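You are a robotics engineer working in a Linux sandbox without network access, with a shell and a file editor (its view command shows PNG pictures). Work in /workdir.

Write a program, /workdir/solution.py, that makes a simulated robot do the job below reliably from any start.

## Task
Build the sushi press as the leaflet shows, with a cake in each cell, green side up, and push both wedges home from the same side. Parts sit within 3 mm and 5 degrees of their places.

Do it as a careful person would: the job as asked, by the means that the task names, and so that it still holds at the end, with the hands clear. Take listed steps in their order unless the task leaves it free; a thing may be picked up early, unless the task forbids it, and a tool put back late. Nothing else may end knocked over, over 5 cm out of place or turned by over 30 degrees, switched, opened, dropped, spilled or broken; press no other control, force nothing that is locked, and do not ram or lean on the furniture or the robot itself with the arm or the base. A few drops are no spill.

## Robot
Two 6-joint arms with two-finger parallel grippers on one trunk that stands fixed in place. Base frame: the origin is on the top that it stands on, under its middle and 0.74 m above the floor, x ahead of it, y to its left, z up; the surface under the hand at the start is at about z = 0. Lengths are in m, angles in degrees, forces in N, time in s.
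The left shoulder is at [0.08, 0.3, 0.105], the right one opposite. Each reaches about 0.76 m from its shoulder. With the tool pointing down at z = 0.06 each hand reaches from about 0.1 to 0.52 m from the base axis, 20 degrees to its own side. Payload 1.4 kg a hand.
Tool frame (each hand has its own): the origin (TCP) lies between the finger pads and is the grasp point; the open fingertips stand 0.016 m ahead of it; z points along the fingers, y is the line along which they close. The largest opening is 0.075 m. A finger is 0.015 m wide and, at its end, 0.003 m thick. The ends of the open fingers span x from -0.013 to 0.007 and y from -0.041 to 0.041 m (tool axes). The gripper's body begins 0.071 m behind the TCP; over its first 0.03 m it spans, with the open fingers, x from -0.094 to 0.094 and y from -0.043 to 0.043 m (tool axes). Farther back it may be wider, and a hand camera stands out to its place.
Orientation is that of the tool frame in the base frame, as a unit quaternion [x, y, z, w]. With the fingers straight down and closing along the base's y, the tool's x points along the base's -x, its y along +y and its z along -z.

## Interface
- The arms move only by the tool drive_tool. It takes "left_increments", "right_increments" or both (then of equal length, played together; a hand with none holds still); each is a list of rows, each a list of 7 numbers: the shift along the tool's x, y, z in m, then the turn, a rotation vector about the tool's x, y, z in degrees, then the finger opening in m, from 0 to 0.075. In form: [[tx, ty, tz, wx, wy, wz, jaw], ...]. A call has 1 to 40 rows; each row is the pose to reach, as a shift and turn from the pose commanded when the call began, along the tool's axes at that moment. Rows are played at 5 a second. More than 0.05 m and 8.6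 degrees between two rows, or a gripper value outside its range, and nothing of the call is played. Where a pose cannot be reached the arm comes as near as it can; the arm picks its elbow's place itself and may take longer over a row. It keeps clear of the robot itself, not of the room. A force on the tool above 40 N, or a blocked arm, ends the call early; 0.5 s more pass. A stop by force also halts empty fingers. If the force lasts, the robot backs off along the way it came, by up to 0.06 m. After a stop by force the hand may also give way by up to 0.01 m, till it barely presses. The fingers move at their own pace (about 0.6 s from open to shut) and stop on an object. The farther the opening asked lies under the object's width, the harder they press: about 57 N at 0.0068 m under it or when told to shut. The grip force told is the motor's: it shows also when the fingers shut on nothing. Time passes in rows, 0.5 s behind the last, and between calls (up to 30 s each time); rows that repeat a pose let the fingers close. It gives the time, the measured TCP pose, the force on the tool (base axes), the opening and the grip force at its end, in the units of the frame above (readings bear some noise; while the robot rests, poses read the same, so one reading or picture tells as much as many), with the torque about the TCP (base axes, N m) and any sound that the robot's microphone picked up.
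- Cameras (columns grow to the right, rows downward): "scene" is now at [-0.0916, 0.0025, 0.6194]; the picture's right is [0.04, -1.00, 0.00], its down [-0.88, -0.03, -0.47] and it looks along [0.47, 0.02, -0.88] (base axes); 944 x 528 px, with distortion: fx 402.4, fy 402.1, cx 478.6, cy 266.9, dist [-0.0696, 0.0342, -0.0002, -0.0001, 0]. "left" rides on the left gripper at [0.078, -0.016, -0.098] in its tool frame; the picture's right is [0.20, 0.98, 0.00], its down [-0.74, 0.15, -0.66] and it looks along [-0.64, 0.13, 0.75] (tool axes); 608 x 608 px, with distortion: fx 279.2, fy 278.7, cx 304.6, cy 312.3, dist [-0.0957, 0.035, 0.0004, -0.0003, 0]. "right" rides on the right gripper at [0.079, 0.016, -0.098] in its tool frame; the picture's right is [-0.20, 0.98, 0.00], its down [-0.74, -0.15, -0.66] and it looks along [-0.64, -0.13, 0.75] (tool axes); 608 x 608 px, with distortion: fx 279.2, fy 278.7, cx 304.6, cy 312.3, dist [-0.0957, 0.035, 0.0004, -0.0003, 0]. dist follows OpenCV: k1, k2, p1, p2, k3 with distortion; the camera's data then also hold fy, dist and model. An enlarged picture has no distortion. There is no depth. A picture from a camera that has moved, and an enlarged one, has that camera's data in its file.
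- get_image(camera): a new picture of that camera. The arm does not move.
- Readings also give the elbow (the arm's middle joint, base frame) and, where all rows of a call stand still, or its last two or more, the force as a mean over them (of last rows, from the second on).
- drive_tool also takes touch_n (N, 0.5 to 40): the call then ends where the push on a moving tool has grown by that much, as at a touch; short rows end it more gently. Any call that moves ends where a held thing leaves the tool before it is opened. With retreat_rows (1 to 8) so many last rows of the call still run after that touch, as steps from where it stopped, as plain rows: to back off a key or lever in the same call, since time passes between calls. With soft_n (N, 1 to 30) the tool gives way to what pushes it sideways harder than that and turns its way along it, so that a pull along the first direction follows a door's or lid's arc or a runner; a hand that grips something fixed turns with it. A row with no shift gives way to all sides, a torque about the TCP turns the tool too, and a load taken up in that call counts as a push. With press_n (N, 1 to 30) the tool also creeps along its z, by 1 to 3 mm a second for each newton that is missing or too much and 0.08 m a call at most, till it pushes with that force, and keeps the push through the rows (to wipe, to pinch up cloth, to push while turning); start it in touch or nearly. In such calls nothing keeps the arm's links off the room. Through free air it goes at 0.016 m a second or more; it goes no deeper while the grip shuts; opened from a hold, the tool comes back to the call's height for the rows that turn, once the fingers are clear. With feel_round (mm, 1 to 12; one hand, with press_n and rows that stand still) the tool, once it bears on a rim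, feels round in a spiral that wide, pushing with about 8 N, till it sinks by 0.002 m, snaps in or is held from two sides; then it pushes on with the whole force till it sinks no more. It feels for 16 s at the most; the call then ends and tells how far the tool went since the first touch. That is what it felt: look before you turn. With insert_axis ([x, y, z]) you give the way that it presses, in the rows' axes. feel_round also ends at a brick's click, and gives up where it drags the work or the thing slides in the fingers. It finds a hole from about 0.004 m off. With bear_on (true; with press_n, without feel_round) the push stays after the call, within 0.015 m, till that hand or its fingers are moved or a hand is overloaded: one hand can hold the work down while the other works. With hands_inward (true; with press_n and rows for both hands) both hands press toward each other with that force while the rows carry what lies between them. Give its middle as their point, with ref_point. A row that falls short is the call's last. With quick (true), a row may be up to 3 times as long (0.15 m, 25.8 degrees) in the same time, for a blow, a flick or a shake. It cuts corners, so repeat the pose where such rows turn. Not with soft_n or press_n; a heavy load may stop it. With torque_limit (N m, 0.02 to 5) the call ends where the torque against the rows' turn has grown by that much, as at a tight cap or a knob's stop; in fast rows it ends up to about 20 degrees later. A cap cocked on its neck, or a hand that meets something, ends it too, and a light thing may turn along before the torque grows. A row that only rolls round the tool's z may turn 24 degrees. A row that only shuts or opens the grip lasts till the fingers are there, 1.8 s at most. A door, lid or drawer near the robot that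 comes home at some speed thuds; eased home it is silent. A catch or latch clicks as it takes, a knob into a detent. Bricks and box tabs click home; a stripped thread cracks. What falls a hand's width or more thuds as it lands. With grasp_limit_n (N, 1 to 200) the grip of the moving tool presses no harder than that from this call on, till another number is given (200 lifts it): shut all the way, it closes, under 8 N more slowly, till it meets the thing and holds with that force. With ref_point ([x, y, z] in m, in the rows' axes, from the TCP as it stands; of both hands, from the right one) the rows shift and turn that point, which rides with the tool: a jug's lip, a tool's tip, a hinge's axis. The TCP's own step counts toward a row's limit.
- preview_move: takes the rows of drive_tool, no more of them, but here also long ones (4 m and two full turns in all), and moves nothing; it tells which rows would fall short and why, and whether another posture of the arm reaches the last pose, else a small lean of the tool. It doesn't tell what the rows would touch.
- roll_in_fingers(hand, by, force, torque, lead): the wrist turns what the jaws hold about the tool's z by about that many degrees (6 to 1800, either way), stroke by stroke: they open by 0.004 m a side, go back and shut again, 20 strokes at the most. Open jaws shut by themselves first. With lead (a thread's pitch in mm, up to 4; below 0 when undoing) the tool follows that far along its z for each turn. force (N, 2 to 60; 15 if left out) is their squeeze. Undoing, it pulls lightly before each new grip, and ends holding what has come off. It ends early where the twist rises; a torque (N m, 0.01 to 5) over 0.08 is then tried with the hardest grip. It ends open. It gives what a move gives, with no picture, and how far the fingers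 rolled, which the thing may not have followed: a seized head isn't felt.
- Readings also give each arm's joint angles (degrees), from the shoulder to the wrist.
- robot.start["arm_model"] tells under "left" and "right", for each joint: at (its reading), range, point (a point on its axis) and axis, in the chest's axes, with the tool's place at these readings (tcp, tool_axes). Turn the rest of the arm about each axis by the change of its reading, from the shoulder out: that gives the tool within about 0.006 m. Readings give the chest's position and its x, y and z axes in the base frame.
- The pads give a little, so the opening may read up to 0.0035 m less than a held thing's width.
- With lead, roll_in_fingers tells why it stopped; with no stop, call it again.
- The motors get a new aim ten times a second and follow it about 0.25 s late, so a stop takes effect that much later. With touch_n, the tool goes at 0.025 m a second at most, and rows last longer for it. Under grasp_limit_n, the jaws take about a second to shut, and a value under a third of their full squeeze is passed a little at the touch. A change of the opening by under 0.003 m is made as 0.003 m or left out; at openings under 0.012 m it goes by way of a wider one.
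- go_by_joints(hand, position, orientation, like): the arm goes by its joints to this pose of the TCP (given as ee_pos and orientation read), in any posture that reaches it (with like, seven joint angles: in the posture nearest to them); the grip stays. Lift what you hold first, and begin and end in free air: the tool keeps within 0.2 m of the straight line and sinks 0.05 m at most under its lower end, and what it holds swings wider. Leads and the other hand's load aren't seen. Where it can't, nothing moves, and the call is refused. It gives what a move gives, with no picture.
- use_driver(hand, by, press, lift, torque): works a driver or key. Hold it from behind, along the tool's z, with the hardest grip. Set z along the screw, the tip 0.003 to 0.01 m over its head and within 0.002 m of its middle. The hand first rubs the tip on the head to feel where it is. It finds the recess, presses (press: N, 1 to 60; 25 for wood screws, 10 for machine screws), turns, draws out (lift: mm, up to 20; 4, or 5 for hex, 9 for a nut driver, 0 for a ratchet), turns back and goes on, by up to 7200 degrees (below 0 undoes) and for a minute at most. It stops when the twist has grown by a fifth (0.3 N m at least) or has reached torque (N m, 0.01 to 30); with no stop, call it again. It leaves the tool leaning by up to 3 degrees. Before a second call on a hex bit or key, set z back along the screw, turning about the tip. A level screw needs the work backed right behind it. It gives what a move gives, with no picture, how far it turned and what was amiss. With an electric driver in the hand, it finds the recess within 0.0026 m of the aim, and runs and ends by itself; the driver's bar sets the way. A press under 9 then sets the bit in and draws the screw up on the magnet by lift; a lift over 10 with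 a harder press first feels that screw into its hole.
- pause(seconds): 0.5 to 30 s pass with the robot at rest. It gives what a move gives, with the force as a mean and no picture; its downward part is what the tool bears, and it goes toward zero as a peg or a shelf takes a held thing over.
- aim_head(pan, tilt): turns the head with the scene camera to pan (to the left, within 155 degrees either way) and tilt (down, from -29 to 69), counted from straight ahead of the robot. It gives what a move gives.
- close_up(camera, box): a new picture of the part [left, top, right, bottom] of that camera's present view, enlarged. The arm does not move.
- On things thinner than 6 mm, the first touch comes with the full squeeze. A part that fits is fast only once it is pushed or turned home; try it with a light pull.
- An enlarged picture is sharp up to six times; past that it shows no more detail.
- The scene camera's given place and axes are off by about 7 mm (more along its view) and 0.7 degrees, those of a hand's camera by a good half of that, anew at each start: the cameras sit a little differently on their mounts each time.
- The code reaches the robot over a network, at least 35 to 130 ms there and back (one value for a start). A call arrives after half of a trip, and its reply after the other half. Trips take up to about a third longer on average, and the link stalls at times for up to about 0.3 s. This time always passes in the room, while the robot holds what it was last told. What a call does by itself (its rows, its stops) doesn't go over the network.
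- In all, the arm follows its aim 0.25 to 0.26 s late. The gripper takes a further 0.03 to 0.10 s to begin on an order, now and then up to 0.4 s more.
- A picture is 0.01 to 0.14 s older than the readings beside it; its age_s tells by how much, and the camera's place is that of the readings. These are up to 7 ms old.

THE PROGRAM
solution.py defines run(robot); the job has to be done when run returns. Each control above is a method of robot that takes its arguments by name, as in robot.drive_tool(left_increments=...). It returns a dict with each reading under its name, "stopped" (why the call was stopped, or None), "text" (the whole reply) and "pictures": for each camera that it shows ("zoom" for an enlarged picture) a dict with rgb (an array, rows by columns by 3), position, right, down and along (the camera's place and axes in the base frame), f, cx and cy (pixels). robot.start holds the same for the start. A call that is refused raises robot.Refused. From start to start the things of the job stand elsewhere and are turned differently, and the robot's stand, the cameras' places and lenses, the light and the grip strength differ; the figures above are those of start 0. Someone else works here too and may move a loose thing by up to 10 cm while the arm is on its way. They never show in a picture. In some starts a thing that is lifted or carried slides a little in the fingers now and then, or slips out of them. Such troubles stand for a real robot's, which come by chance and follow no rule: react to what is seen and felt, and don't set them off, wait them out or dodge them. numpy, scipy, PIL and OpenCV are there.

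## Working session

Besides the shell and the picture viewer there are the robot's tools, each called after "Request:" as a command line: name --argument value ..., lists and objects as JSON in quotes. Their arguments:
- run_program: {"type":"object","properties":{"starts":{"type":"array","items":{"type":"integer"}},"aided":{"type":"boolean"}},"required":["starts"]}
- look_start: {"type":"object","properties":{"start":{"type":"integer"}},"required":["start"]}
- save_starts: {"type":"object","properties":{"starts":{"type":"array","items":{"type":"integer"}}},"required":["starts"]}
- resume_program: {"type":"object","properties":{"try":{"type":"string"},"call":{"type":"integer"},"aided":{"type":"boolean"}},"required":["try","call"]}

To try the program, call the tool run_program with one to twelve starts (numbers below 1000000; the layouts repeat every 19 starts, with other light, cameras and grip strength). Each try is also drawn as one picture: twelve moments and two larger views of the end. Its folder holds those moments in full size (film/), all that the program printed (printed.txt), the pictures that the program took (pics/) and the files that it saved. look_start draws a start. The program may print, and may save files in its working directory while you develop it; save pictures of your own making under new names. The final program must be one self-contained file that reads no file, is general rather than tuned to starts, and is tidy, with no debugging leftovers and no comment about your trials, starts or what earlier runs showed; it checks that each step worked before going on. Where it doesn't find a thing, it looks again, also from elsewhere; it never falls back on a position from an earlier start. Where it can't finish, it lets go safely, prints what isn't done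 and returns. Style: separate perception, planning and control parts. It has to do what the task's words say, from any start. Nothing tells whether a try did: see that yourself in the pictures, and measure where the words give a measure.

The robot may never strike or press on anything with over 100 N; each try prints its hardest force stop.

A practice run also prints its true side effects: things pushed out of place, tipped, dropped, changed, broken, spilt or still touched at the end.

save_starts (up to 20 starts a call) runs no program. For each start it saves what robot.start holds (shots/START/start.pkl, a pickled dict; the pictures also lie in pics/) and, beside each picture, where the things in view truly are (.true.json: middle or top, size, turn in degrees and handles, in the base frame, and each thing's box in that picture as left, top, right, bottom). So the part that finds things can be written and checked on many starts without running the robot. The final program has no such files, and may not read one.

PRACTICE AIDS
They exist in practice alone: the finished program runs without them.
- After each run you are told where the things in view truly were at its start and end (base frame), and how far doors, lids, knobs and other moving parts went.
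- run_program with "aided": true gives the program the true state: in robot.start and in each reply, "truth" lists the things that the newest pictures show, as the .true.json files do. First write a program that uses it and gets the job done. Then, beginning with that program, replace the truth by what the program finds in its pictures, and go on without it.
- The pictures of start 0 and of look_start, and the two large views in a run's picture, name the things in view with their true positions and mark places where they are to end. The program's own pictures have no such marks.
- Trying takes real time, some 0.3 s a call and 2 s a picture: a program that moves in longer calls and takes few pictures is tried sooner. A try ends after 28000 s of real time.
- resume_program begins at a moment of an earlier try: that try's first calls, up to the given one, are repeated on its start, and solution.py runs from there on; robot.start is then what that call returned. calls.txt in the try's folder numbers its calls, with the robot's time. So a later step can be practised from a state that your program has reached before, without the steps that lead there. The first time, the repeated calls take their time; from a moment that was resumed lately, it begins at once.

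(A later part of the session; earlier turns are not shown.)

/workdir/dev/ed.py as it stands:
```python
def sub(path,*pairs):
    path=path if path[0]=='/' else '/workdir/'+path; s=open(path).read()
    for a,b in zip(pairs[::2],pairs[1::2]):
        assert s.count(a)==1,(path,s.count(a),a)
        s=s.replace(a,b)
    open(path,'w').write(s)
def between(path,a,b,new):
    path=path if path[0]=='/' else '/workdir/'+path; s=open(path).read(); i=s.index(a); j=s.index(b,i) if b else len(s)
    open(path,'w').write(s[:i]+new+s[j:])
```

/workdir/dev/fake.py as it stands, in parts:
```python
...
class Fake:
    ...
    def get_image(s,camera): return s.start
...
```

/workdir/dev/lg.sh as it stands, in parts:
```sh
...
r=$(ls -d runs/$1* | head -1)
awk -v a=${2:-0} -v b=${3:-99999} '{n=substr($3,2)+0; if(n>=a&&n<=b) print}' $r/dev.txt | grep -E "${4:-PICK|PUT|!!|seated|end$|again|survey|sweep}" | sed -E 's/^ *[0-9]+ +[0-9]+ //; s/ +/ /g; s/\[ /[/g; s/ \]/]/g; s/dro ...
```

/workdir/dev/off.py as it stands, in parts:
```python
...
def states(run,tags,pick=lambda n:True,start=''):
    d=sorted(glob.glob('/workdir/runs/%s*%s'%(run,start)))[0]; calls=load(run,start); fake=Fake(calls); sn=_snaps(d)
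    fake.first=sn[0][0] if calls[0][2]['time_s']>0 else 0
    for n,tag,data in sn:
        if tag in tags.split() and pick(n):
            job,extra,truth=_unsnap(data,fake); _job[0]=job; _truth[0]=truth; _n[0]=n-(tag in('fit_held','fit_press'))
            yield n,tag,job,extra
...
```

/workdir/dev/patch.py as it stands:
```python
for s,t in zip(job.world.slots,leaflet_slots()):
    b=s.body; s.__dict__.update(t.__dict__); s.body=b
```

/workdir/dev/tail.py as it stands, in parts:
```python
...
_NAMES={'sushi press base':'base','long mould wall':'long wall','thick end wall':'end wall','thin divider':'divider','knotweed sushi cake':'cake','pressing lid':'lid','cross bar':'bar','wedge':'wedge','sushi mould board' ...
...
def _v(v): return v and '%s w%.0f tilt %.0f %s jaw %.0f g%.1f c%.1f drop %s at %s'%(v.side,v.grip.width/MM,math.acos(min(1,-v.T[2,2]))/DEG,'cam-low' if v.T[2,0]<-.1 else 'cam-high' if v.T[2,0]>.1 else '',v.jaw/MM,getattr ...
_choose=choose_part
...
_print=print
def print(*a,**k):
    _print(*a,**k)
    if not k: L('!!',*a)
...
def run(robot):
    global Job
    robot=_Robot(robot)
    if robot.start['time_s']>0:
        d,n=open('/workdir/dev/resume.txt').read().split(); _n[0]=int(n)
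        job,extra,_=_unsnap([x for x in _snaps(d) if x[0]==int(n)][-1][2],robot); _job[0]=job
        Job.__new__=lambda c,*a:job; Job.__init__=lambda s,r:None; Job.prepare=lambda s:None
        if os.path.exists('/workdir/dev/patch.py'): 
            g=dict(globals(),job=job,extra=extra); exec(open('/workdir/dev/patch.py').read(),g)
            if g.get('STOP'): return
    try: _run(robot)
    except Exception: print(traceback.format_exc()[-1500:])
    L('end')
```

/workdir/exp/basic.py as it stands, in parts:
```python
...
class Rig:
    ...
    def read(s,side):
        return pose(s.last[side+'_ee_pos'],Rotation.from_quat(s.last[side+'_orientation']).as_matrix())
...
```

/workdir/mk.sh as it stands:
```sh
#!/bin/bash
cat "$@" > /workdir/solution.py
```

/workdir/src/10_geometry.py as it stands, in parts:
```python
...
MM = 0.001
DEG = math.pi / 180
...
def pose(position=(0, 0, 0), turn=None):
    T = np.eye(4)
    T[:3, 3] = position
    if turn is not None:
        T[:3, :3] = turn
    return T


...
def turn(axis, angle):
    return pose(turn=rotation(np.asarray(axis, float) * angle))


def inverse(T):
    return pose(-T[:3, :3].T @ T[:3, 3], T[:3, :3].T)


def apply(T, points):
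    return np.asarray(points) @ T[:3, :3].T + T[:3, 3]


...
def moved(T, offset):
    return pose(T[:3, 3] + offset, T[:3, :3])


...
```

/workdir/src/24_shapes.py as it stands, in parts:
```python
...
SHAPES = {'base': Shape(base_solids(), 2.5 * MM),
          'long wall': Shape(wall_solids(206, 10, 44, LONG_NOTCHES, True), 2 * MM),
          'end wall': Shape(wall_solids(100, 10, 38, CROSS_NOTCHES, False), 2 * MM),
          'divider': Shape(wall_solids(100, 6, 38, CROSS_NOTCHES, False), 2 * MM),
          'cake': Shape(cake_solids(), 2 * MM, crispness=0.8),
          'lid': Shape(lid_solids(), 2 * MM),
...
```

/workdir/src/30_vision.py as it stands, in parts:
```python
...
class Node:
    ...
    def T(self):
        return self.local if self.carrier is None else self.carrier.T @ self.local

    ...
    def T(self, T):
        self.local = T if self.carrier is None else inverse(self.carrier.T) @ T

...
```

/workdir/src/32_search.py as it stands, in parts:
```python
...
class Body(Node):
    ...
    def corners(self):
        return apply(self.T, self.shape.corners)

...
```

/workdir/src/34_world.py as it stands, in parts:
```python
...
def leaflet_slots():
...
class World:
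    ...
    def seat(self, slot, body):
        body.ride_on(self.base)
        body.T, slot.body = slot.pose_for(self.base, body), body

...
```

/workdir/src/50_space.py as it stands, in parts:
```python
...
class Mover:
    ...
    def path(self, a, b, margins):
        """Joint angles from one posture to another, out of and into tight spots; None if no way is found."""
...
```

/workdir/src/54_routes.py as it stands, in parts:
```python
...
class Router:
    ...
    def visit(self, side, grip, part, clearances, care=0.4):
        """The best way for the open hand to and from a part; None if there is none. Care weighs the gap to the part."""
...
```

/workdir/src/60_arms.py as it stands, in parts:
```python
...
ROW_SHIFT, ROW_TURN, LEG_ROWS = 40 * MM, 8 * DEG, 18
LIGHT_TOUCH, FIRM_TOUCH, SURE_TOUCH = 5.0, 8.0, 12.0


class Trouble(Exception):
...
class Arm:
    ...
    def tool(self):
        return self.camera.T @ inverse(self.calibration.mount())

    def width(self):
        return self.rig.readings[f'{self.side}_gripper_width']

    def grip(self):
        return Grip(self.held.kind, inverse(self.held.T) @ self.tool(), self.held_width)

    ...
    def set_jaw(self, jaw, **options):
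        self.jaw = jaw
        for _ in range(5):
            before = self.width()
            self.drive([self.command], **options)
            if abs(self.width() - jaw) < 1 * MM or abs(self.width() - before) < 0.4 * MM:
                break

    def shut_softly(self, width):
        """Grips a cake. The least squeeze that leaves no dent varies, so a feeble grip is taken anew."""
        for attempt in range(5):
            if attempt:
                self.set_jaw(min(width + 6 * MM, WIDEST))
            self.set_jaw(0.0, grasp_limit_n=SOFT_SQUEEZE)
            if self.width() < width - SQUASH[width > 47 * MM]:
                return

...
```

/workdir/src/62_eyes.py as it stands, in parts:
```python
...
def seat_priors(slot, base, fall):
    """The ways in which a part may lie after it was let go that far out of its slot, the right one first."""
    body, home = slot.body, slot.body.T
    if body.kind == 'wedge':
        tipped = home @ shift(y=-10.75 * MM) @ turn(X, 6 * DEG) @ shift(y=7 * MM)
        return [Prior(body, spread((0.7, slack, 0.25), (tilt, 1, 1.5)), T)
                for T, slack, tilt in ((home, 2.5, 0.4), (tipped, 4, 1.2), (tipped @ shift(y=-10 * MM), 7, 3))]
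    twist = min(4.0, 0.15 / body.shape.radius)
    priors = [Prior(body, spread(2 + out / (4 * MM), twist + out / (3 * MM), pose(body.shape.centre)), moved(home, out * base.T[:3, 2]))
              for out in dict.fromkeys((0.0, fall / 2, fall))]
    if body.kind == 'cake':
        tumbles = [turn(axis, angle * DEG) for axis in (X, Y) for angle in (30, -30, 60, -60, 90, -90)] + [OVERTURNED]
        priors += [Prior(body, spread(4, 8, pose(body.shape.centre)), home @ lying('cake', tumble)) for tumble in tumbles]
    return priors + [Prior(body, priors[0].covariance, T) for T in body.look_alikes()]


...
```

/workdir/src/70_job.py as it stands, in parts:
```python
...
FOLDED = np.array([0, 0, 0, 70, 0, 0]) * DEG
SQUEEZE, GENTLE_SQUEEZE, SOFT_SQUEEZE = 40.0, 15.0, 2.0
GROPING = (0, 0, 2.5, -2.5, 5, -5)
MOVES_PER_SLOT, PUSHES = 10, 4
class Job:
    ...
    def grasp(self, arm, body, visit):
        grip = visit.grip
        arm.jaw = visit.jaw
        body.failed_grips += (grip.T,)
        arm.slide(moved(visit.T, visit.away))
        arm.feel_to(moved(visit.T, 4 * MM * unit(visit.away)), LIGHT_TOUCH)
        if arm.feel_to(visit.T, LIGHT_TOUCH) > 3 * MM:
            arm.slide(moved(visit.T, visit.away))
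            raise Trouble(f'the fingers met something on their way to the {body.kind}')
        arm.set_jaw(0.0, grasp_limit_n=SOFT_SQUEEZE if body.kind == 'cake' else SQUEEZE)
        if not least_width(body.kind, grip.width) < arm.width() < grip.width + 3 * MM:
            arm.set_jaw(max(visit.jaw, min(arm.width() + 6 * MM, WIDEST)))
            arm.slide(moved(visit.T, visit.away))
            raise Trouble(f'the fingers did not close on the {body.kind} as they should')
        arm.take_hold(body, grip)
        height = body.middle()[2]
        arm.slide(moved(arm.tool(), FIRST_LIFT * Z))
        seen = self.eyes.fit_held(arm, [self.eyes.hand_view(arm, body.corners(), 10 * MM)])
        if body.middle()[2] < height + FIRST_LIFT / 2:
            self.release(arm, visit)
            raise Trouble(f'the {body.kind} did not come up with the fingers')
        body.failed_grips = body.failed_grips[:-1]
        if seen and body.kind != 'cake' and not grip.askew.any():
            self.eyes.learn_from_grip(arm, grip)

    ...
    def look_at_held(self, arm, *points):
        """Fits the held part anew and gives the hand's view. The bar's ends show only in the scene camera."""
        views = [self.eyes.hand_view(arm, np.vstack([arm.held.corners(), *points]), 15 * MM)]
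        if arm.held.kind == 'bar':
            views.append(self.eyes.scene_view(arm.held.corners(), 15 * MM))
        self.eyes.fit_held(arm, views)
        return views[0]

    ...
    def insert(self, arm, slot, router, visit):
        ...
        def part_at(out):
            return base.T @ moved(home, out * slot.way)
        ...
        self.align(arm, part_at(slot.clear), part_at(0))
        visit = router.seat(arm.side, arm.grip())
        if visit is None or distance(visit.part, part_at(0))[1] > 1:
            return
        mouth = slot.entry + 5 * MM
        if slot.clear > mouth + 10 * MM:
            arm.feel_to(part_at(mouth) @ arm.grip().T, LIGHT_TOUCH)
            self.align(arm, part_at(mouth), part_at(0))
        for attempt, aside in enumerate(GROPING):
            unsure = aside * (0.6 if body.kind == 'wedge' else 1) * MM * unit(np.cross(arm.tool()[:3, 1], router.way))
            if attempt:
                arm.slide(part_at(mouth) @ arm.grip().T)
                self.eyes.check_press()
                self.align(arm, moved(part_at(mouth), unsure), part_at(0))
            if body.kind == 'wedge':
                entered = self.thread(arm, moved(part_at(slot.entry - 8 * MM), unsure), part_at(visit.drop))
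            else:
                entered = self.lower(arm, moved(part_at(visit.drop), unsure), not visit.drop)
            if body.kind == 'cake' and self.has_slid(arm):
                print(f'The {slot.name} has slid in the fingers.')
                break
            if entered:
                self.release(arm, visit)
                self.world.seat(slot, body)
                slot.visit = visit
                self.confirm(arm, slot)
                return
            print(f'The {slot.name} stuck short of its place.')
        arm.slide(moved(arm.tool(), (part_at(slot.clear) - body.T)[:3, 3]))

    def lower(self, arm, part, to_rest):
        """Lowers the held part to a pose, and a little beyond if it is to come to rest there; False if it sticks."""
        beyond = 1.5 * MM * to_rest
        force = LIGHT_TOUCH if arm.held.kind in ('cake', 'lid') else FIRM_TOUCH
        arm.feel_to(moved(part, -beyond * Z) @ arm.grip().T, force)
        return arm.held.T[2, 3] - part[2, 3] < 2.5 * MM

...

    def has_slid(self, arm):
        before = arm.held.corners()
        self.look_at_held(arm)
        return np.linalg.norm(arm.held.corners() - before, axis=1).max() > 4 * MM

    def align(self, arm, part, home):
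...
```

```bash
cd /workdir && cat > /tmp/e.py <<'E'
import sys; sys.path.insert(0,'/workdir/dev')
from ed import *
sub('src/60_arms.py',"if self.width() < width - SQUASH[width > 47 * MM]:","if self.width() < 0.906 * width:",
"LIGHT_TOUCH, FIRM_TOUCH, SURE_TOUCH = 5.0, 8.0, 12.0\n","LIGHT_TOUCH, FIRM_TOUCH, SURE_TOUCH = 5.0, 8.0, 12.0\nSQUEEZE, GENTLE_SQUEEZE, SOFT_SQUEEZE = 40.0, 15.0, 2.0\n")
sub('src/70_job.py',"SQUEEZE, GENTLE_SQUEEZE, SOFT_SQUEEZE = 40.0, 15.0, 2.0\n","",
"        arm.set_jaw(0.0, grasp_limit_n=SOFT_SQUEEZE if body.kind == 'cake' else SQUEEZE)\n",
"""        if body.kind == 'cake':
            arm.shut_softly(grip.width)
        else:
            arm.set_jaw(0.0, grasp_limit_n=SQUEEZE)
""",
"for attempt, aside in enumerate(GROPING):","for attempt, aside in enumerate(GROPING[:1] if body.kind == 'cake' else GROPING):",
"""            else:
                entered = self.lower(arm, moved(part_at(visit.drop), unsure), not visit.drop)
            if body.kind == 'cake' and self.has_slid(arm):
                print(f'The {slot.name} has slid in the fingers.')
                break
""","""            elif body.kind == 'cake':
                entered = all(self.lower_cake(arm, part_at(out)) for out in (slot.entry - 4.5 * MM, visit.drop))
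            else:
                entered = self.lower(arm, moved(part_at(visit.drop), unsure), not visit.drop)
""",
"""    def has_slid(self, arm):
        before = arm.held.corners()
        self.look_at_held(arm)
        return np.linalg.norm(arm.held.corners() - before, axis=1).max() > 4 * MM
""","""    def lower_cake(self, arm, part):
        """Lowers a cake to a pose; False if it met something. It then turns in the light grip, mostly unfelt."""
        reached, before = self.lower(arm, part, False), arm.held.corners()
        self.look_at_held(arm)
        return reached and np.linalg.norm(arm.held.corners() - before, axis=1).max() < 3.5 * MM
""")
E
python3 /tmp/e.py; cat >> dev/tail.py <<'E'
    try: _judge(robot)
    except Exception: print(traceback.format_exc()[-600:])
def _judge(robot):
    if not _truth[0]: return
    robot.get_image(camera='scene'); w=_job[0].world; bad=[]; out=[]
    bs=[t for t in _truth[0] if t['name']=='sushi press base'][0]
    B=max((pose(np.array(bs['centre'])*(1,1,0))@turn(Z,bs['yaw']*DEG+k) for k in (0,math.pi)),key=lambda T:T[0,1])
    for slot in w.slots:
        ts=[t for t in _truth[0] if _NAMES.get(t['name'])==slot.kind]
        if not ts: bad.append(slot.name+' unseen'); continue
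        o,t=min((((apply(inverse(B),t['centre'])-apply(slot.local,SHAPES[slot.kind].centre))/MM,t) for t in ts),key=lambda x:np.linalg.norm(x[0]))
        if np.linalg.norm(o)>(5 if slot.kind=='cake' else 2.6) or t['tilt']>4: bad.append('%s %s t%d'%(slot.name,o.round(),t['tilt']))
        if slot.kind=='wedge': out.append(round(o[1],1))
    print('JUDGE','FAIL '+'; '.join(bad)[:300] if bad else 'OK','wedges',*out)
E
./mk.sh src/*.py dev/tail.py; python3 - <<'E'
exec(open('/workdir/dev/off.py').read())
_log=open('/dev/null','w')
for run,start in (('027','start4'),('027','start5'),('027','start6'),('026','start2')):
    for n,tag,job,extra in states(run,'pick',start=start):
        if extra[0].kind!='cake': continue
        for s,t in zip(job.world.slots,leaflet_slots()): s.drops=t.drops
        slot=next(s for s in job.world.slots if not s.body)
        r,v=_choose(job.world,job.calibrations,slot); seat=r.seat(v.side,v.grip)
        _print(start,n,_v(v)[:60],'tips',(apply(v.grip.T,np.array([(7,0,16),(-4,0,16)])*MM)/MM).round().ravel(),seat and (seat.drop,round(seat.cost,1)))
E
```

```text
start4 223 right w45 tilt 16 cam-low jaw 63 g1.8 c0.0 drop None at [ 50 tips [ 0.  3. 13.  0. -8. 16.] (np.float64(0.031), np.float64(1.3))
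start4 251 right w50 tilt 15 cam-low jaw 68 g1.5 c0.0 drop None at [ 50 tips [ 3.  0. 13. -8.  0. 16.] (np.float64(0.031), np.float64(1.3))
start4 275 right w50 tilt 16 cam-low jaw 68 g1.5 c0.0 drop None at [ 49 tips [ 3.  0. 13. -8.  0. 16.] (np.float64(0.031), np.float64(1.3))
start4 302 right w50 tilt 15 cam-low jaw 68 g2.0 c0.0 drop None at [ 23 tips [ 4.  0. 16. -7.  0. 19.] (np.float64(0.028), np.float64(0.7))
start4 325 right w50 tilt 15 cam-low jaw 68 g2.0 c0.0 drop None at [ 23 tips [ 4.  0. 16. -7.  0. 19.] (np.float64(0.028), np.float64(0.7))
start4 345 right w50 tilt 0  jaw 68 g1.9 c0.0 drop None at [ 233.8 -482 tips [-18.   0.  14.  -8.   0.  14.] (np.float64(0.028), np.float64(1.1))
start5 238 right w45 tilt 15 cam-low jaw 63 g1.8 c0.0 drop None at [ 26 tips [ 0.  3. 13.  0. -8. 16.] (np.float64(0.031), np.float64(1.3))
start5 267 right w50 tilt 15 cam-low jaw 68 g2.0 c0.0 drop None at [ 25 tips [ 4.  0. 16. -7.  0. 19.] (np.float64(0.028), np.float64(0.7))
start5 297 right w45 tilt 14 cam-low jaw 63 g1.3 c0.0 drop None at [ 22 tips [ 0.  2. 10.  0. -8. 13.] (np.float64(0.031), np.float64(2.9))
start5 323 right w50 tilt 1  jaw 68 g1.9 c0.0 drop None at [ 216.6 -284 tips [19.  0. 14.  8.  0. 14.] (np.float64(0.028), np.float64(0.9))
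start6 254 right w45 tilt 15 cam-low jaw 63 g1.8 c0.0 drop None at [ 46 tips [ 0. -3. 13.  0.  8. 16.] (np.float64(0.031), np.float64(1.3))
start6 284 left w50 tilt 15 cam-low jaw 68 g2.0 c0.0 drop None at [ 127 tips [-4.  0. 16.  7.  0. 19.] (np.float64(0.028), np.float64(0.7))
start6 297 left w50 tilt 15 cam-low jaw 68 g2.0 c0.0 drop None at [ 127 tips [-4.  0. 16.  7.  0. 19.] (np.float64(0.028), np.float64(0.7))
start6 322 right w50 tilt 15 cam-low jaw 68 g2.0 c0.0 drop None at [ 24 tips [ 4.  0. 16. -7.  0. 19.] (np.float64(0.028), np.float64(0.7))
start6 329 right w50 tilt 15 cam-low jaw 68 g2.0 c0.0 drop None at [ 24 tips [ 4.  0. 16. -7.  0. 19.] (np.float64(0.028), np.float64(0.7))
start2 328 right w50 tilt 0  jaw 68 g1.5 c0.0 drop None at [ 290.5 -478 tips [ 6.  0. 14. -6.  0. 14.] (np.float64(0.028), np.float64(0.9))
start2 335 right w50 tilt 1  jaw 68 g1.5 c0.0 drop None at [ 288.7 -473 tips [ 6.  0. 14. -6.  0. 14.] (np.float64(0.028), np.float64(0.9))
start2 356 right w50 tilt 0  jaw 68 g1.5 c0.0 drop None at [ 382.9 -275 tips [ 6.  0. 14. -6.  0. 14.] (np.float64(0.028), np.float64(1.1))
start2 361 right w50 tilt 1  jaw 68 g1.5 c0.0 drop None at [ 379.6 -272 tips [ 6.  0. 14. -6.  0. 14.] (np.float64(0.028), np.float64(1.1))
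start2 526 right w50 tilt 0  jaw 58 g2.0 c0.4 drop None at [ 205.1 -233 tips [-6.  0. 17.  6.  0. 17.] (np.float64(0.025), np.float64(0.3))  File "/tmp/e.py", line 27
    ""","""    def lower_cake(self, arm, part):
        ^^^^^^^^^^^^^^^^^^^^^^^^^^^^^^^^^^^^^^^
SyntaxError: invalid syntax. Perhaps you forgot a comma?
```

```bash
cd /workdir && python3 - <<'E'
s=open('/tmp/e.py').read()
s=s.replace('''4 * MM
""","""    def lower_cake''','''4 * MM
""","""    def lower_cake''')
i=s.index('"""    def has_slid')
s=s[:i]+"'''    def has_slid(self, arm):\n        before = arm.held.corners()\n        self.look_at_held(arm)\n        return np.linalg.norm(arm.held.corners() - before, axis=1).max() > 4 * MM\n''','''    def lower_cake(self, arm, part):\n        \"\"\"Lowers a cake to a pose; False if it met something. It then turns in the light grip, mostly unfelt.\"\"\"\n        reached, before = self.lower(arm, part, False), arm.held.corners()\n        self.look_at_held(arm)\n        return reached and np.linalg.norm(arm.held.corners() - before, axis=1).max() < 3.5 * MM\n''')\nsub('src/52_grips.py','(300, 13 * MM)','(300, 11 * MM)')\n"
exec(s)
E
./mk.sh src/*.py dev/tail.py && python3 -c "import ast;ast.parse(open('solution.py').read())" && grep -n "lower_cake\|shut_softly" solution.py
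```

```text
2008:    def shut_softly(self, width):
2478:            arm.shut_softly(grip.width)
2559:                entered = all(self.lower_cake(arm, part_at(out)) for out in (slot.entry - 4.5 * MM, visit.drop))
2587:    def lower_cake(self, arm, part):
```

Request:
run_program --starts '[0,1,3,4]' --aided true

```text
start 0: the program ran to its end; ended at 597 s after 264 calls; force stops 0; side effects: none; picture: runs/029_start0/film.png
truly, at the start (base frame, m): sushi press base middle [0.328, 0.007, 0.07], turned -85.0 degrees; long mould wall middle [0.208, 0.323, 0.03], turned -89.0 degrees; thick end wall middle [0.151, 0.34, 0.005], turned -98.0 degrees; thin divider middle [0.366, 0.355, 0.027], turned 1.0 degrees; long mould wall middle [0.266, 0.324, 0.03], turned -89.0 degrees; thick end wall middle [0.505, 0.342, 0.019], turned 73.0 degrees; thin divider middle [0.367, 0.295, 0.027], turned 1.0 degrees; knotweed sushi cake middle [0.211, -0.082, 0.015], turned -108.0 degrees; knotweed sushi cake middle [0.177, -0.329, 0.023], turned -164.0 degrees; knotweed sushi cake middle [0.228, -0.48, 0.015], turned 92.0 degrees; pressing lid middle [0.301, -0.252, 0.027], turned -92.0 degrees; cross bar middle [0.318, -0.399, 0.015], turned -2.0 degrees; wedge middle [0.438, -0.075, 0.01], turned 171.0 degrees; wedge middle [0.232, -0.2, 0.018], turned 128.0 degrees; sushi cake board middle [0.322, -0.291, 0.004], turned -92.0 degrees; sushi mould board middle [0.308, 0.325, 0.008], turned -89.0 degrees
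truly, at the end (base frame, m): sushi press base middle [0.3, 0.036, 0.07], turned -85.0 degrees; long mould wall middle [0.122, 0.029, 0.022], turned 60.0 degrees; thick end wall middle [0.147, 0.339, 0.005], turned -93.0 degrees; thin divider middle [0.361, 0.356, 0.027], turned 1.0 degrees; long mould wall middle [0.256, 0.324, 0.031], turned -89.0 degrees; thick end wall middle [0.505, 0.342, 0.019], turned 73.0 degrees; thin divider middle [0.362, 0.296, 0.027], turned 1.0 degrees; knotweed sushi cake middle [0.211, -0.082, 0.015], turned -108.0 degrees; knotweed sushi cake middle [0.177, -0.329, 0.023], turned -164.0 degrees; knotweed sushi cake middle [0.228, -0.48, 0.015], turned 92.0 degrees; pressing lid middle [0.301, -0.252, 0.027], turned -92.0 degrees; cross bar middle [0.318, -0.399, 0.015], turned -2.0 degrees; wedge middle [0.438, -0.075, 0.01], turned 171.0 degrees; wedge middle [0.232, -0.2, 0.018], turned 128.0 degrees; blue tea bowl middle [-0.023, -0.72, 0.023], turned -90.0 degrees; blue tea bowl middle [0.073, -0.688, 0.023], turned -90.0 degrees
far long wall: the press is not where it was.
far long wall: the press does not show where it should.
far long wall: the press does not show where it should.
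far long wall: the press does not show where it should.
far long wall: the press does not show where it should.
far long wall: the press does not show where it should.
far long wall: the press does not show where it should.
far long wall: the press does not show where it should.
far long wall: the press does not show where it should.
Not in place: far long wall, near long wall, left end wall, right end wall, left divider, right divider, middle cake, left cake, right cake, lid, bar, left wedge, right wedge.
JUDGE FAIL far long wall [  -9. -211.  -22.] t0; near long wall [  -9. -145.  -22.] t0; left end wall [-229. -126.  -42.] t90; right end wall [-401. -126.  -42.] t90; left divider [-226.   84.  -20.] t0; right divider [-282.   84.  -20.] t0; middle cake [110. -99. -28.] t0; left cake [166. -99. -28.] t0; right wedges 132.1 -84.1

start 1: the program ran to its end; ended at 1849 s after 844 calls; force stops 0; side effects: none; picture: runs/029_start1/film.png
truly, at the start (base frame, m): sushi press base middle [0.325, 0.01, 0.07], turned -90.0 degrees; long mould wall middle [0.22, 0.307, 0.03], turned -92.0 degrees; thick end wall middle [0.415, 0.505, 0.019], turned -35.0 degrees; thin divider middle [0.38, 0.331, 0.027], turned -2.0 degrees; long mould wall middle [0.278, 0.305, 0.03], turned -92.0 degrees; thick end wall middle [0.479, 0.363, 0.024], turned 174.0 degrees; thin divider middle [0.377, 0.271, 0.027], turned -2.0 degrees; knotweed sushi cake middle [0.215, 0.049, 0.015], turned 142.0 degrees; knotweed sushi cake middle [0.088, -0.145, 0.015], turned -53.0 degrees; knotweed sushi cake middle [0.239, -0.373, 0.023], turned -69.0 degrees; pressing lid middle [0.317, -0.224, 0.027], turned 51.0 degrees; cross bar middle [0.206, -0.491, 0.007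], turned -162.0 degrees; wedge middle [0.463, -0.3, 0.018], turned -38.0 degrees; wedge middle [0.431, -0.103, 0.01], turned 165.0 degrees; sushi mould board middle [0.32, 0.303, 0.008], turned -92.0 degrees; sushi cake board middle [0.315, -0.292, 0.004], turned -90.0 degrees
truly, at the end (base frame, m): sushi press base middle [0.325, 0.01, 0.07], turned -90.0 degrees; long mould wall middle [0.358, 0.01, 0.044], turned 90.0 degrees; thick end wall middle [0.325, 0.096, 0.047], turned 180.0 degrees; thin divider middle [0.325, -0.018, 0.047], turned 0.0 degrees; long mould wall middle [0.292, 0.01, 0.044], turned 90.0 degrees; thick end wall middle [0.325, -0.076, 0.047], turned 180.0 degrees; thin divider middle [0.324, 0.038, 0.047], turned 0.0 degrees; knotweed sushi cake middle [0.305, 0.057, 0.081], turned -103.0 degrees; knotweed sushi cake middle [0.088, -0.145, 0.015], turned -53.0 degrees; knotweed sushi cake middle [0.324, 0.01, 0.043], turned -90.0 degrees; pressing lid middle [0.317, -0.224, 0.027], turned 51.0 degrees; cross bar middle [0.206, -0.491, 0.007], turned -162.0 degrees; wedge middle [0.463, -0.3, 0.018], turned -38.0 degrees; wedge middle [0.431, -0.103, 0.01], turned 165.0 degrees; blue tea bowl middle [-0.023, -0.72, 0.023], turned -90.0 degrees; blue tea bowl middle [0.073, -0.688, 0.023], turned -90.0 degrees
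left cake: the cake has slipped from the fingers.
left cake: a cake is not to be found.
left cake: a cake is not to be found.
left cake: a cake is not to be found.
left cake: a cake is not to be found.
left cake: a cake is not to be found.
left cake: a cake is not to be found.
left cake: a cake is not to be found.
left cake: a cake is not to be found.
Not in place: left cake, right cake, lid, bar, left wedge, right wedge.
JUDGE FAIL left cake [  9. -20.  38.] t0; right cake [-56.  -1.   0.] t0; lid [234.  -8. -50.] t0; bar [ 501. -119.  -96.] t0; left wedge [ 235.  110. -110.] t0; right wedge [  -9.  110. -110.] t0 wedges 110.2 110.2

start 3: the program ran to its end; ended at 1066 s after 490 calls; force stops 0; side effects: none; picture: runs/029_start3/film.png
truly, at the start (base frame, m): sushi press base middle [0.375, 0.01, 0.07], turned -90.0 degrees; long mould wall middle [0.265, 0.312, 0.03], turned -90.0 degrees; thick end wall middle [0.554, 0.351, 0.019], turned 136.0 degrees; thin divider middle [0.423, 0.342, 0.027], turned 0.0 degrees; long mould wall middle [0.323, 0.312, 0.03], turned -90.0 degrees; thick end wall middle [0.209, 0.101, 0.019], turned 85.0 degrees; thin divider middle [0.423, 0.282, 0.027], turned 0.0 degrees; knotweed sushi cake middle [0.161, -0.188, 0.02], turned 12.0 degrees; knotweed sushi cake middle [0.47, -0.332, 0.023], turned 85.0 degrees; knotweed sushi cake middle [0.396, -0.361, 0.023], turned -4.0 degrees; pressing lid middle [0.321, -0.3, 0.027], turned -97.0 degrees; cross bar middle [0.293, -0.482, 0.007], turned 179.0 degrees; wedge middle [0.249, 0.018, 0.01], turned -72.0 degrees; sushi mould board middle [0.365, 0.312, 0.008], turned -90.0 degrees; sushi cake board middle [0.33, -0.308, 0.004], turned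 -91.0 degrees; sushi press leaflet middle [0.624, 0.02, 0.133], turned -87.0 degrees
truly, at the end (base frame, m): sushi press base middle [0.375, 0.01, 0.07], turned -90.0 degrees; long mould wall middle [0.408, 0.011, 0.044], turned 90.0 degrees; thick end wall middle [0.375, 0.097, 0.047], turned 180.0 degrees; thin divider middle [0.375, 0.039, 0.047], turned 0.0 degrees; long mould wall middle [0.342, 0.011, 0.044], turned 90.0 degrees; thick end wall middle [0.375, -0.076, 0.047], turned 0.0 degrees; thin divider middle [0.375, -0.017, 0.047], turned 0.0 degrees; pressing lid middle [0.374, 0.01, 0.077], turned -90.0 degrees; cross bar middle [0.375, 0.01, 0.103], turned -90.0 degrees; wedge middle [0.11, -0.059, 0.007], turned -66.0 degrees; wedge middle [0.365, 0.132, 0.121], turned -90.0 degrees; blue tea bowl middle [0.027, -0.72, 0.023], turned -90.0 degrees; blue tea bowl middle [0.123, -0.688, 0.023], turned -90.0 degrees; side-handled teapot middle [0.078, -0.803, 0.031], turned -90.0 degrees; teapot lid middle [0.023, -0.905, 0.014], turned -90.0 degrees; ringed tea tray middle [0.25, -0.795, 0.006], turned -90.0 degrees
The middle cake stuck short of its place.
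right wedge: the wedge has slipped from the fingers.
Not in place: left wedge, right wedge.
JUDGE FAIL right cake [-56.  -2.   0.] t0; left wedge [ 0. -6.  1.] t6; right wedge [-244.   -6.    1.] t6 wedges -5.8 -5.8

start 4: the program ran to its end; ended at 1085 s after 456 calls; force stops 0; side effects: none; picture: runs/029_start4/film.png
truly, at the start (base frame, m): sushi press base middle [0.382, 0.0, 0.07], turned -92.0 degrees; long mould wall middle [0.274, 0.3, 0.03], turned -93.0 degrees; thick end wall middle [0.473, 0.186, 0.027], turned -157.0 degrees; thin divider middle [0.433, 0.321, 0.027], turned -3.0 degrees; long mould wall middle [0.332, 0.297, 0.03], turned -93.0 degrees; thick end wall middle [0.443, 0.49, 0.019], turned -34.0 degrees; thin divider middle [0.43, 0.261, 0.027], turned -3.0 degrees; knotweed sushi cake middle [0.25, -0.004, 0.015], turned -73.0 degrees; knotweed sushi cake middle [0.231, -0.471, 0.015], turned -109.0 degrees; knotweed sushi cake middle [0.495, -0.177, 0.023], turned 125.0 degrees; pressing lid middle [0.343, -0.254, 0.027], turned -90.0 degrees; cross bar middle [0.365, -0.4, 0.015], turned 0.0 degrees; wedge middle [0.165, -0.153, 0.01], turned 61.0 degrees; wedge middle [0.498, -0.262, 0.018], turned 64.0 degrees; sushi mould board middle [0.374, 0.295, 0.008], turned -93.0 degrees; sushi cake board middle [0.365, -0.292, 0.004], turned -90.0 degrees
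truly, at the end (base frame, m): sushi press base middle [0.382, 0.0, 0.07], turned -92.0 degrees; long mould wall middle [0.349, 0.002, 0.044], turned 88.0 degrees; thick end wall middle [0.379, -0.085, 0.047], turned -2.0 degrees; thin divider middle [0.382, -0.027, 0.047], turned -3.0 degrees; long mould wall middle [0.415, -0.001, 0.044], turned -92.0 degrees; thick end wall middle [0.386, 0.087, 0.047], turned -3.0 degrees; thin divider middle [0.384, 0.028, 0.047], turned -2.0 degrees; knotweed sushi cake middle [0.388, 0.059, 0.043], turned -92.0 degrees; knotweed sushi cake middle [0.381, -0.056, 0.043], turned 88.0 degrees; knotweed sushi cake middle [0.382, 0.001, 0.043], turned 88.0 degrees; pressing lid middle [0.343, -0.254, 0.027], turned -90.0 degrees; cross bar middle [0.365, -0.4, 0.015], turned 0.0 degrees; wedge middle [0.165, -0.153, 0.01], turned 61.0 degrees; wedge middle [0.498, -0.262, 0.018], turned 64.0 degrees; blue tea bowl middle [0.027, -0.72, 0.023], turned -90.0 degrees; blue tea bowl middle [0.123, -0.688, 0.023], turned -90.0 degrees
The left cake stuck short of its place.
The left cake stuck short of its place.
The left cake stuck short of its place.
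The left cake stuck short of its place.
The right cake does not sit in its place.
right cake: no cake can be taken.
right cake: no cake can be taken.
right cake: no cake can be taken.
right cake: no cake can be taken.
right cake: no cake can be taken.
right cake: no cake can be taken.
right cake: no cake can be taken.
right cake: no cake can be taken.
Not in place: right cake, lid, bar, left wedge, right wedge.
JUDGE FAIL left cake [-3.  4.  0.] t0; lid [255. -30. -50.] t0; bar [400.  -3. -88.] t0; left wedge [ 282. -207. -110.] t0; right wedge [ 136.  129. -102.] t0 wedges -207.3 129.3
```

```bash
cd /workdir && grep -v "^.\{10,18\}      [a-z]* \?[a-z]* *q0" runs/029_start0/dev.txt | cut -c10-190 | sed -n 1,60p; grep "base  " runs/029_start0/dev.txt | cut -c10-120 | head -4
```

```text
 #10   survey: missing {} cam [-0.5 -0.8 -0.1 -0.1 -0.2  0.1]
 #10 PICK far long wall left w10 tilt 0  jaw 28 g0.6 c0.0 drop None at [207.7 321.1  48.2] 
 #16     press left True 0.78/863 cam moved [-3.2 -3.6  2.3  0.1  1.2  0. ] mount [-0.2 -0.3 -0.1] sd [2.9 2.9 2.9]
 #19     press left True 0.45/549 cam moved [19.9 20.1 13.3  0.8 -1.1  0.2] mount [6.3 4.8 5.3] sd [2.2 1.9 2.6]
 #21     press left False 0.16/918 cam moved [0. 0. 0. 0. 0. 0.] mount [6.3 4.8 5.3] sd [2.2 1.9 2.6]
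 #23     press left False 0.14/769 cam moved [0. 0. 0. 0. 0. 0.] mount [6.3 4.8 5.3] sd [2.2 1.9 2.6]
 #25     press left False 0.12/813 cam moved [0. 0. 0. 0. 0. 0.] mount [6.3 4.8 5.3] sd [2.2 1.9 2.6]
 #27     press left False 0.14/734 cam moved [0. 0. 0. 0. 0. 0.] mount [6.3 4.8 5.3] sd [2.2 1.9 2.6]
 #29     press left False 0.14/742 cam moved [0. 0. 0. 0. 0. 0.] mount [6.3 4.8 5.3] sd [2.2 1.9 2.6]
 #31     press left False 0.12/634 cam moved [0. 0. 0. 0. 0. 0.] mount [6.3 4.8 5.3] sd [2.2 1.9 2.6]
 #33     press left False 0.25/862 cam moved [0. 0. 0. 0. 0. 0.] mount [6.3 4.8 5.3] sd [2.2 1.9 2.6]
 #35     press left False 0.28/805 cam moved [0. 0. 0. 0. 0. 0.] mount [6.3 4.8 5.3] sd [2.2 1.9 2.6]
 #37     press left False 0.19/814 cam moved [0. 0. 0. 0. 0. 0.] mount [6.3 4.8 5.3] sd [2.2 1.9 2.6]
 #39     press left False 0.22/854 cam moved [0. 0. 0. 0. 0. 0.] mount [6.3 4.8 5.3] sd [2.2 1.9 2.6]
 #41     press left False 0.12/751 cam moved [0. 0. 0. 0. 0. 0.] mount [6.3 4.8 5.3] sd [2.2 1.9 2.6]
 #43     press left False 0.16/710 cam moved [0. 0. 0. 0. 0. 0.] mount [6.3 4.8 5.3] sd [2.2 1.9 2.6]
 #45     press left False 0.13/761 cam moved [0. 0. 0. 0. 0. 0.] mount [6.3 4.8 5.3] sd [2.2 1.9 2.6]
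 #47     press left False 0.39/867 cam moved [0. 0. 0. 0. 0. 0.] mount [6.3 4.8 5.3] sd [2.2 1.9 2.6]
 #49     press left True 0.61/869 cam moved [ 8.4 -4.4 13.2  1.   0.5  0.6] mount [10.7  6.   2.3] sd [1.1 1.8 1.6]
 #51     press left False 0.12/718 cam moved [0. 0. 0. 0. 0. 0.] mount [10.7  6.   2.3] sd [1.1 1.8 1.6]
 #53     press left False 0.13/713 cam moved [0. 0. 0. 0. 0. 0.] mount [10.7  6.   2.3] sd [1.1 1.8 1.6]
 #55     press left False 0.14/767 cam moved [0. 0. 0. 0. 0. 0.] mount [10.7  6.   2.3] sd [1.1 1.8 1.6]
 #57     press left False 0.11/808 cam moved [0. 0. 0. 0. 0. 0.] mount [10.7  6.   2.3] sd [1.1 1.8 1.6]
 #59     press left False 0.12/777 cam moved [0. 0. 0. 0. 0. 0.] mount [10.7  6.   2.3] sd [1.1 1.8 1.6]
 #61     press left False 0.13/780 cam moved [0. 0. 0. 0. 0. 0.] mount [10.7  6.   2.3] sd [1.1 1.8 1.6]
 #65     press left False 0.10/729 cam moved [0. 0. 0. 0. 0. 0.] mount [10.7  6.   2.3] sd [1.1 1.8 1.6]
 #69     press left False 0.16/709 cam moved [0. 0. 0. 0. 0. 0.] mount [10.7  6.   2.3] sd [1.1 1.8 1.6]
 #72     press left False 0.15/789 cam moved [0. 0. 0. 0. 0. 0.] mount [10.7  6.   2.3] sd [1.1 1.8 1.6]
 #75     press left False 0.19/832 cam moved [0. 0. 0. 0. 0. 0.] mount [10.7  6.   2.3] sd [1.1 1.8 1.6]
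 #78     press left False 0.18/820 cam moved [0. 0. 0. 0. 0. 0.] mount [10.7  6.   2.3] sd [1.1 1.8 1.6]
 #80     press left False 0.27/734 cam moved [0. 0. 0. 0. 0. 0.] mount [10.7  6.   2.3] sd [1.1 1.8 1.6]
 #83     press left False 0.11/728 cam moved [0. 0. 0. 0. 0. 0.] mount [10.7  6.   2.3] sd [1.1 1.8 1.6]
 #85     press left False 0.09/850 cam moved [0. 0. 0. 0. 0. 0.] mount [10.7  6.   2.3] sd [1.1 1.8 1.6]
 #87     press left False 0.09/775 cam moved [0. 0. 0. 0. 0. 0.] mount [10.7  6.   2.3] sd [1.1 1.8 1.6]
 #89     press left False 0.07/807 cam moved [0. 0. 0. 0. 0. 0.] mount [10.7  6.   2.3] sd [1.1 1.8 1.6]
 #91     press left False 0.07/861 cam moved [0. 0. 0. 0. 0. 0.] mount [10.7  6.   2.3] sd [1.1 1.8 1.6]
 #93     press left False 0.07/734 cam moved [0. 0. 0. 0. 0. 0.] mount [10.7  6.   2.3] sd [1.1 1.8 1.6]
 #95     press left False 0.15/670 cam moved [0. 0. 0. 0. 0. 0.] mount [10.7  6.   2.3] sd [1.1 1.8 1.6]
 #97     press left False 0.14/829 cam moved [0. 0. 0. 0. 0. 0.] mount [10.7  6.   2.3] sd [1.1 1.8 1.6]
 #99     press left False 0.12/872 cam moved [0. 0. 0. 0. 0. 0.] mount [10.7  6.   2.3] sd [1.1 1.8 1.6]
 #101     press left True 0.45/844 cam moved [ 1.9  3.9  7.6 -0.7 -0.4 -0.7] mount [9.1 6.4 7. ] sd [1.  1.6 1.5]
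 #103     press left False 0.26/544 cam moved [0. 0. 0. 0. 0. 0.] mount [9.1 6.4 7. ] sd [1.  1.6 1.5]
 #105     press left True 0.63/698 cam moved [ 5.2 -6.1  2.2  0.4  0.4  0.5] mount [9.5 4.6 6.1] sd [1.  1.6 1.5]
 #109     loose long wall True 0.73/304 moved [-1.6  1.6 -0.   0.7  0.5  0.2] cam [-3.2 -0.   0.2 -0.6 -0.8 -0.7] err [-1.6 -4.9  0.1] yaw 91/-89 tilt 1/0
 #111       drive left 5 [ 0.2 -0.7 29. ] {'touch_n': 5.0} F [-1.9 -0.5  1. ] w 28.6 stopped in row 3 (left hand): the force on the tool changed by as much  
 #112       drive left 4 [-0.8  1.9 16.4] {'touch_n': 8.0} F [-1. -1. -2.] w 28.6 stopped in row 2 (left hand): the force on the tool changed by as much  
 #113       drive left 4 [-0.6  2.7 15.9] {'touch_n': 12.8} F [ 1.1 -0.1  0.6] w 28.6   
 #113     feel_to left 2.0 [-1.9  0.5 -0.4] 0.3 deg
 #114       drive left 2 [ 0.3 -1.1  3.8] {'touch_n': 5.0} F [-0.2  0.2  0.1] w 28.6   
 #114     feel_to left 1.2 [-1.  -0.2  0.6] 0.3 deg
 #116     shut {'grasp_limit_n': 40.0} w 9.5 N 37.6
 #118     held False 0.10/262 moved [-0.  0. -0. -0. -0. -0.] w 9.5 err [10.9 -4.5  0.2] yaw 91/-89 tilt 0/0
 #119     check False 0.08/617 [0. 0. 0. 0. 0. 0.]
 #119 !! far long wall: the press is not where it was.
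 #127     check False 0.11/3188 [0. 0. 0. 0. 0. 0.]
 #128     check True 0.80/3243 [0. 0. 0. 0. 0. 0.]
 #128   survey: missing {'long wall': 1} cam [-0.5 -0.8 -0.1 -0.1 -0.2  0.1]
 #129     check True 0.76/615 [0. 0. 0. 0. 0. 0.]
 #129 PUT left w10 tilt 0  jaw 20 g0.0 c0.0 drop 0.0 at [333.2  29.6  62.5]
 #134     held False 0.07/237 moved [ 0. -0. -0. -0.  0.  0.] w 9.2 err [ 12.1 -25.3   0.5] yaw -85/95 tilt 0/1
 #10       base        q0.69 [325.8   3.1  70.2] tilt 0 err [-2.2 -3.9  0.2] yaw -85/-85 tilt 0/0
 #128       base        q0.69 [300.1  29.4  70.3] tilt 0 err [-1.9 -4.6  0.3] yaw -85/-85 tilt 0/0
 #144       base        q0.69 [300.1  29.4  70.3] tilt 0 err [-1.9 -4.6  0.3] yaw -85/-85 tilt 0/0
 #160       base        q0.69 [300.1  29.4  70.3] tilt 0 err [-1.9 -4.6  0.3] yaw -85/-85 tilt 0/0
```

```bash
cd /workdir && cat > dev/fl.sh <<'E'
#!/bin/bash
# full log between calls, without survey listings: fl.sh RUN from to
awk -v a=$2 -v b=$3 '{match($0,/#[0-9]+/); n=substr($0,RSTART+1,RLENGTH-1)+0; if(n>=a&&n<=b) print substr($0,RSTART)}' /workdir/runs/$1/dev.txt | grep -v " q0\.[0-9][0-9] " | grep -E "${4:-.}" | sed -e 's/stopped in row \([0-9]*\).*force on the tool.*/STOP\1/; s/{.touch_n.: \([0-9.]*\)}/T\1/; s/ mount \[.*//; s/{.grasp_limit_n.: \([0-9.]*\)}/\1/; s/drop None //' | tr -s ' ' | sed 's/\[ /[/g' | cut -c1-${W:-150}
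E
chmod +x dev/fl.sh; grep -n "PICK\|!!" runs/029_start1/dev.txt | cut -c1-90 | sed -n 8,16p
```

```text
180: 407  488 #222 PICK middle cake right w45 tilt 15 cam-low jaw 63 g1.8 c0.0 drop None a
206: 479  565 #261 PICK left cake right w50 tilt 15 cam-low jaw 62 g1.6 c0.0 drop None at 
221: 505  616 #288 !! left cake: the cake has slipped from the fingers.
251: 586  772 #359 !! left cake: a cake is not to be found.
280: 661  921 #426 !! left cake: a cake is not to be found.
309: 734 1072 #495 !! left cake: a cake is not to be found.
340: 812 1227 #564 !! left cake: a cake is not to be found.
369: 883 1385 #634 !! left cake: a cake is not to be found.
398: 954 1529 #700 !! left cake: a cake is not to be found.
```

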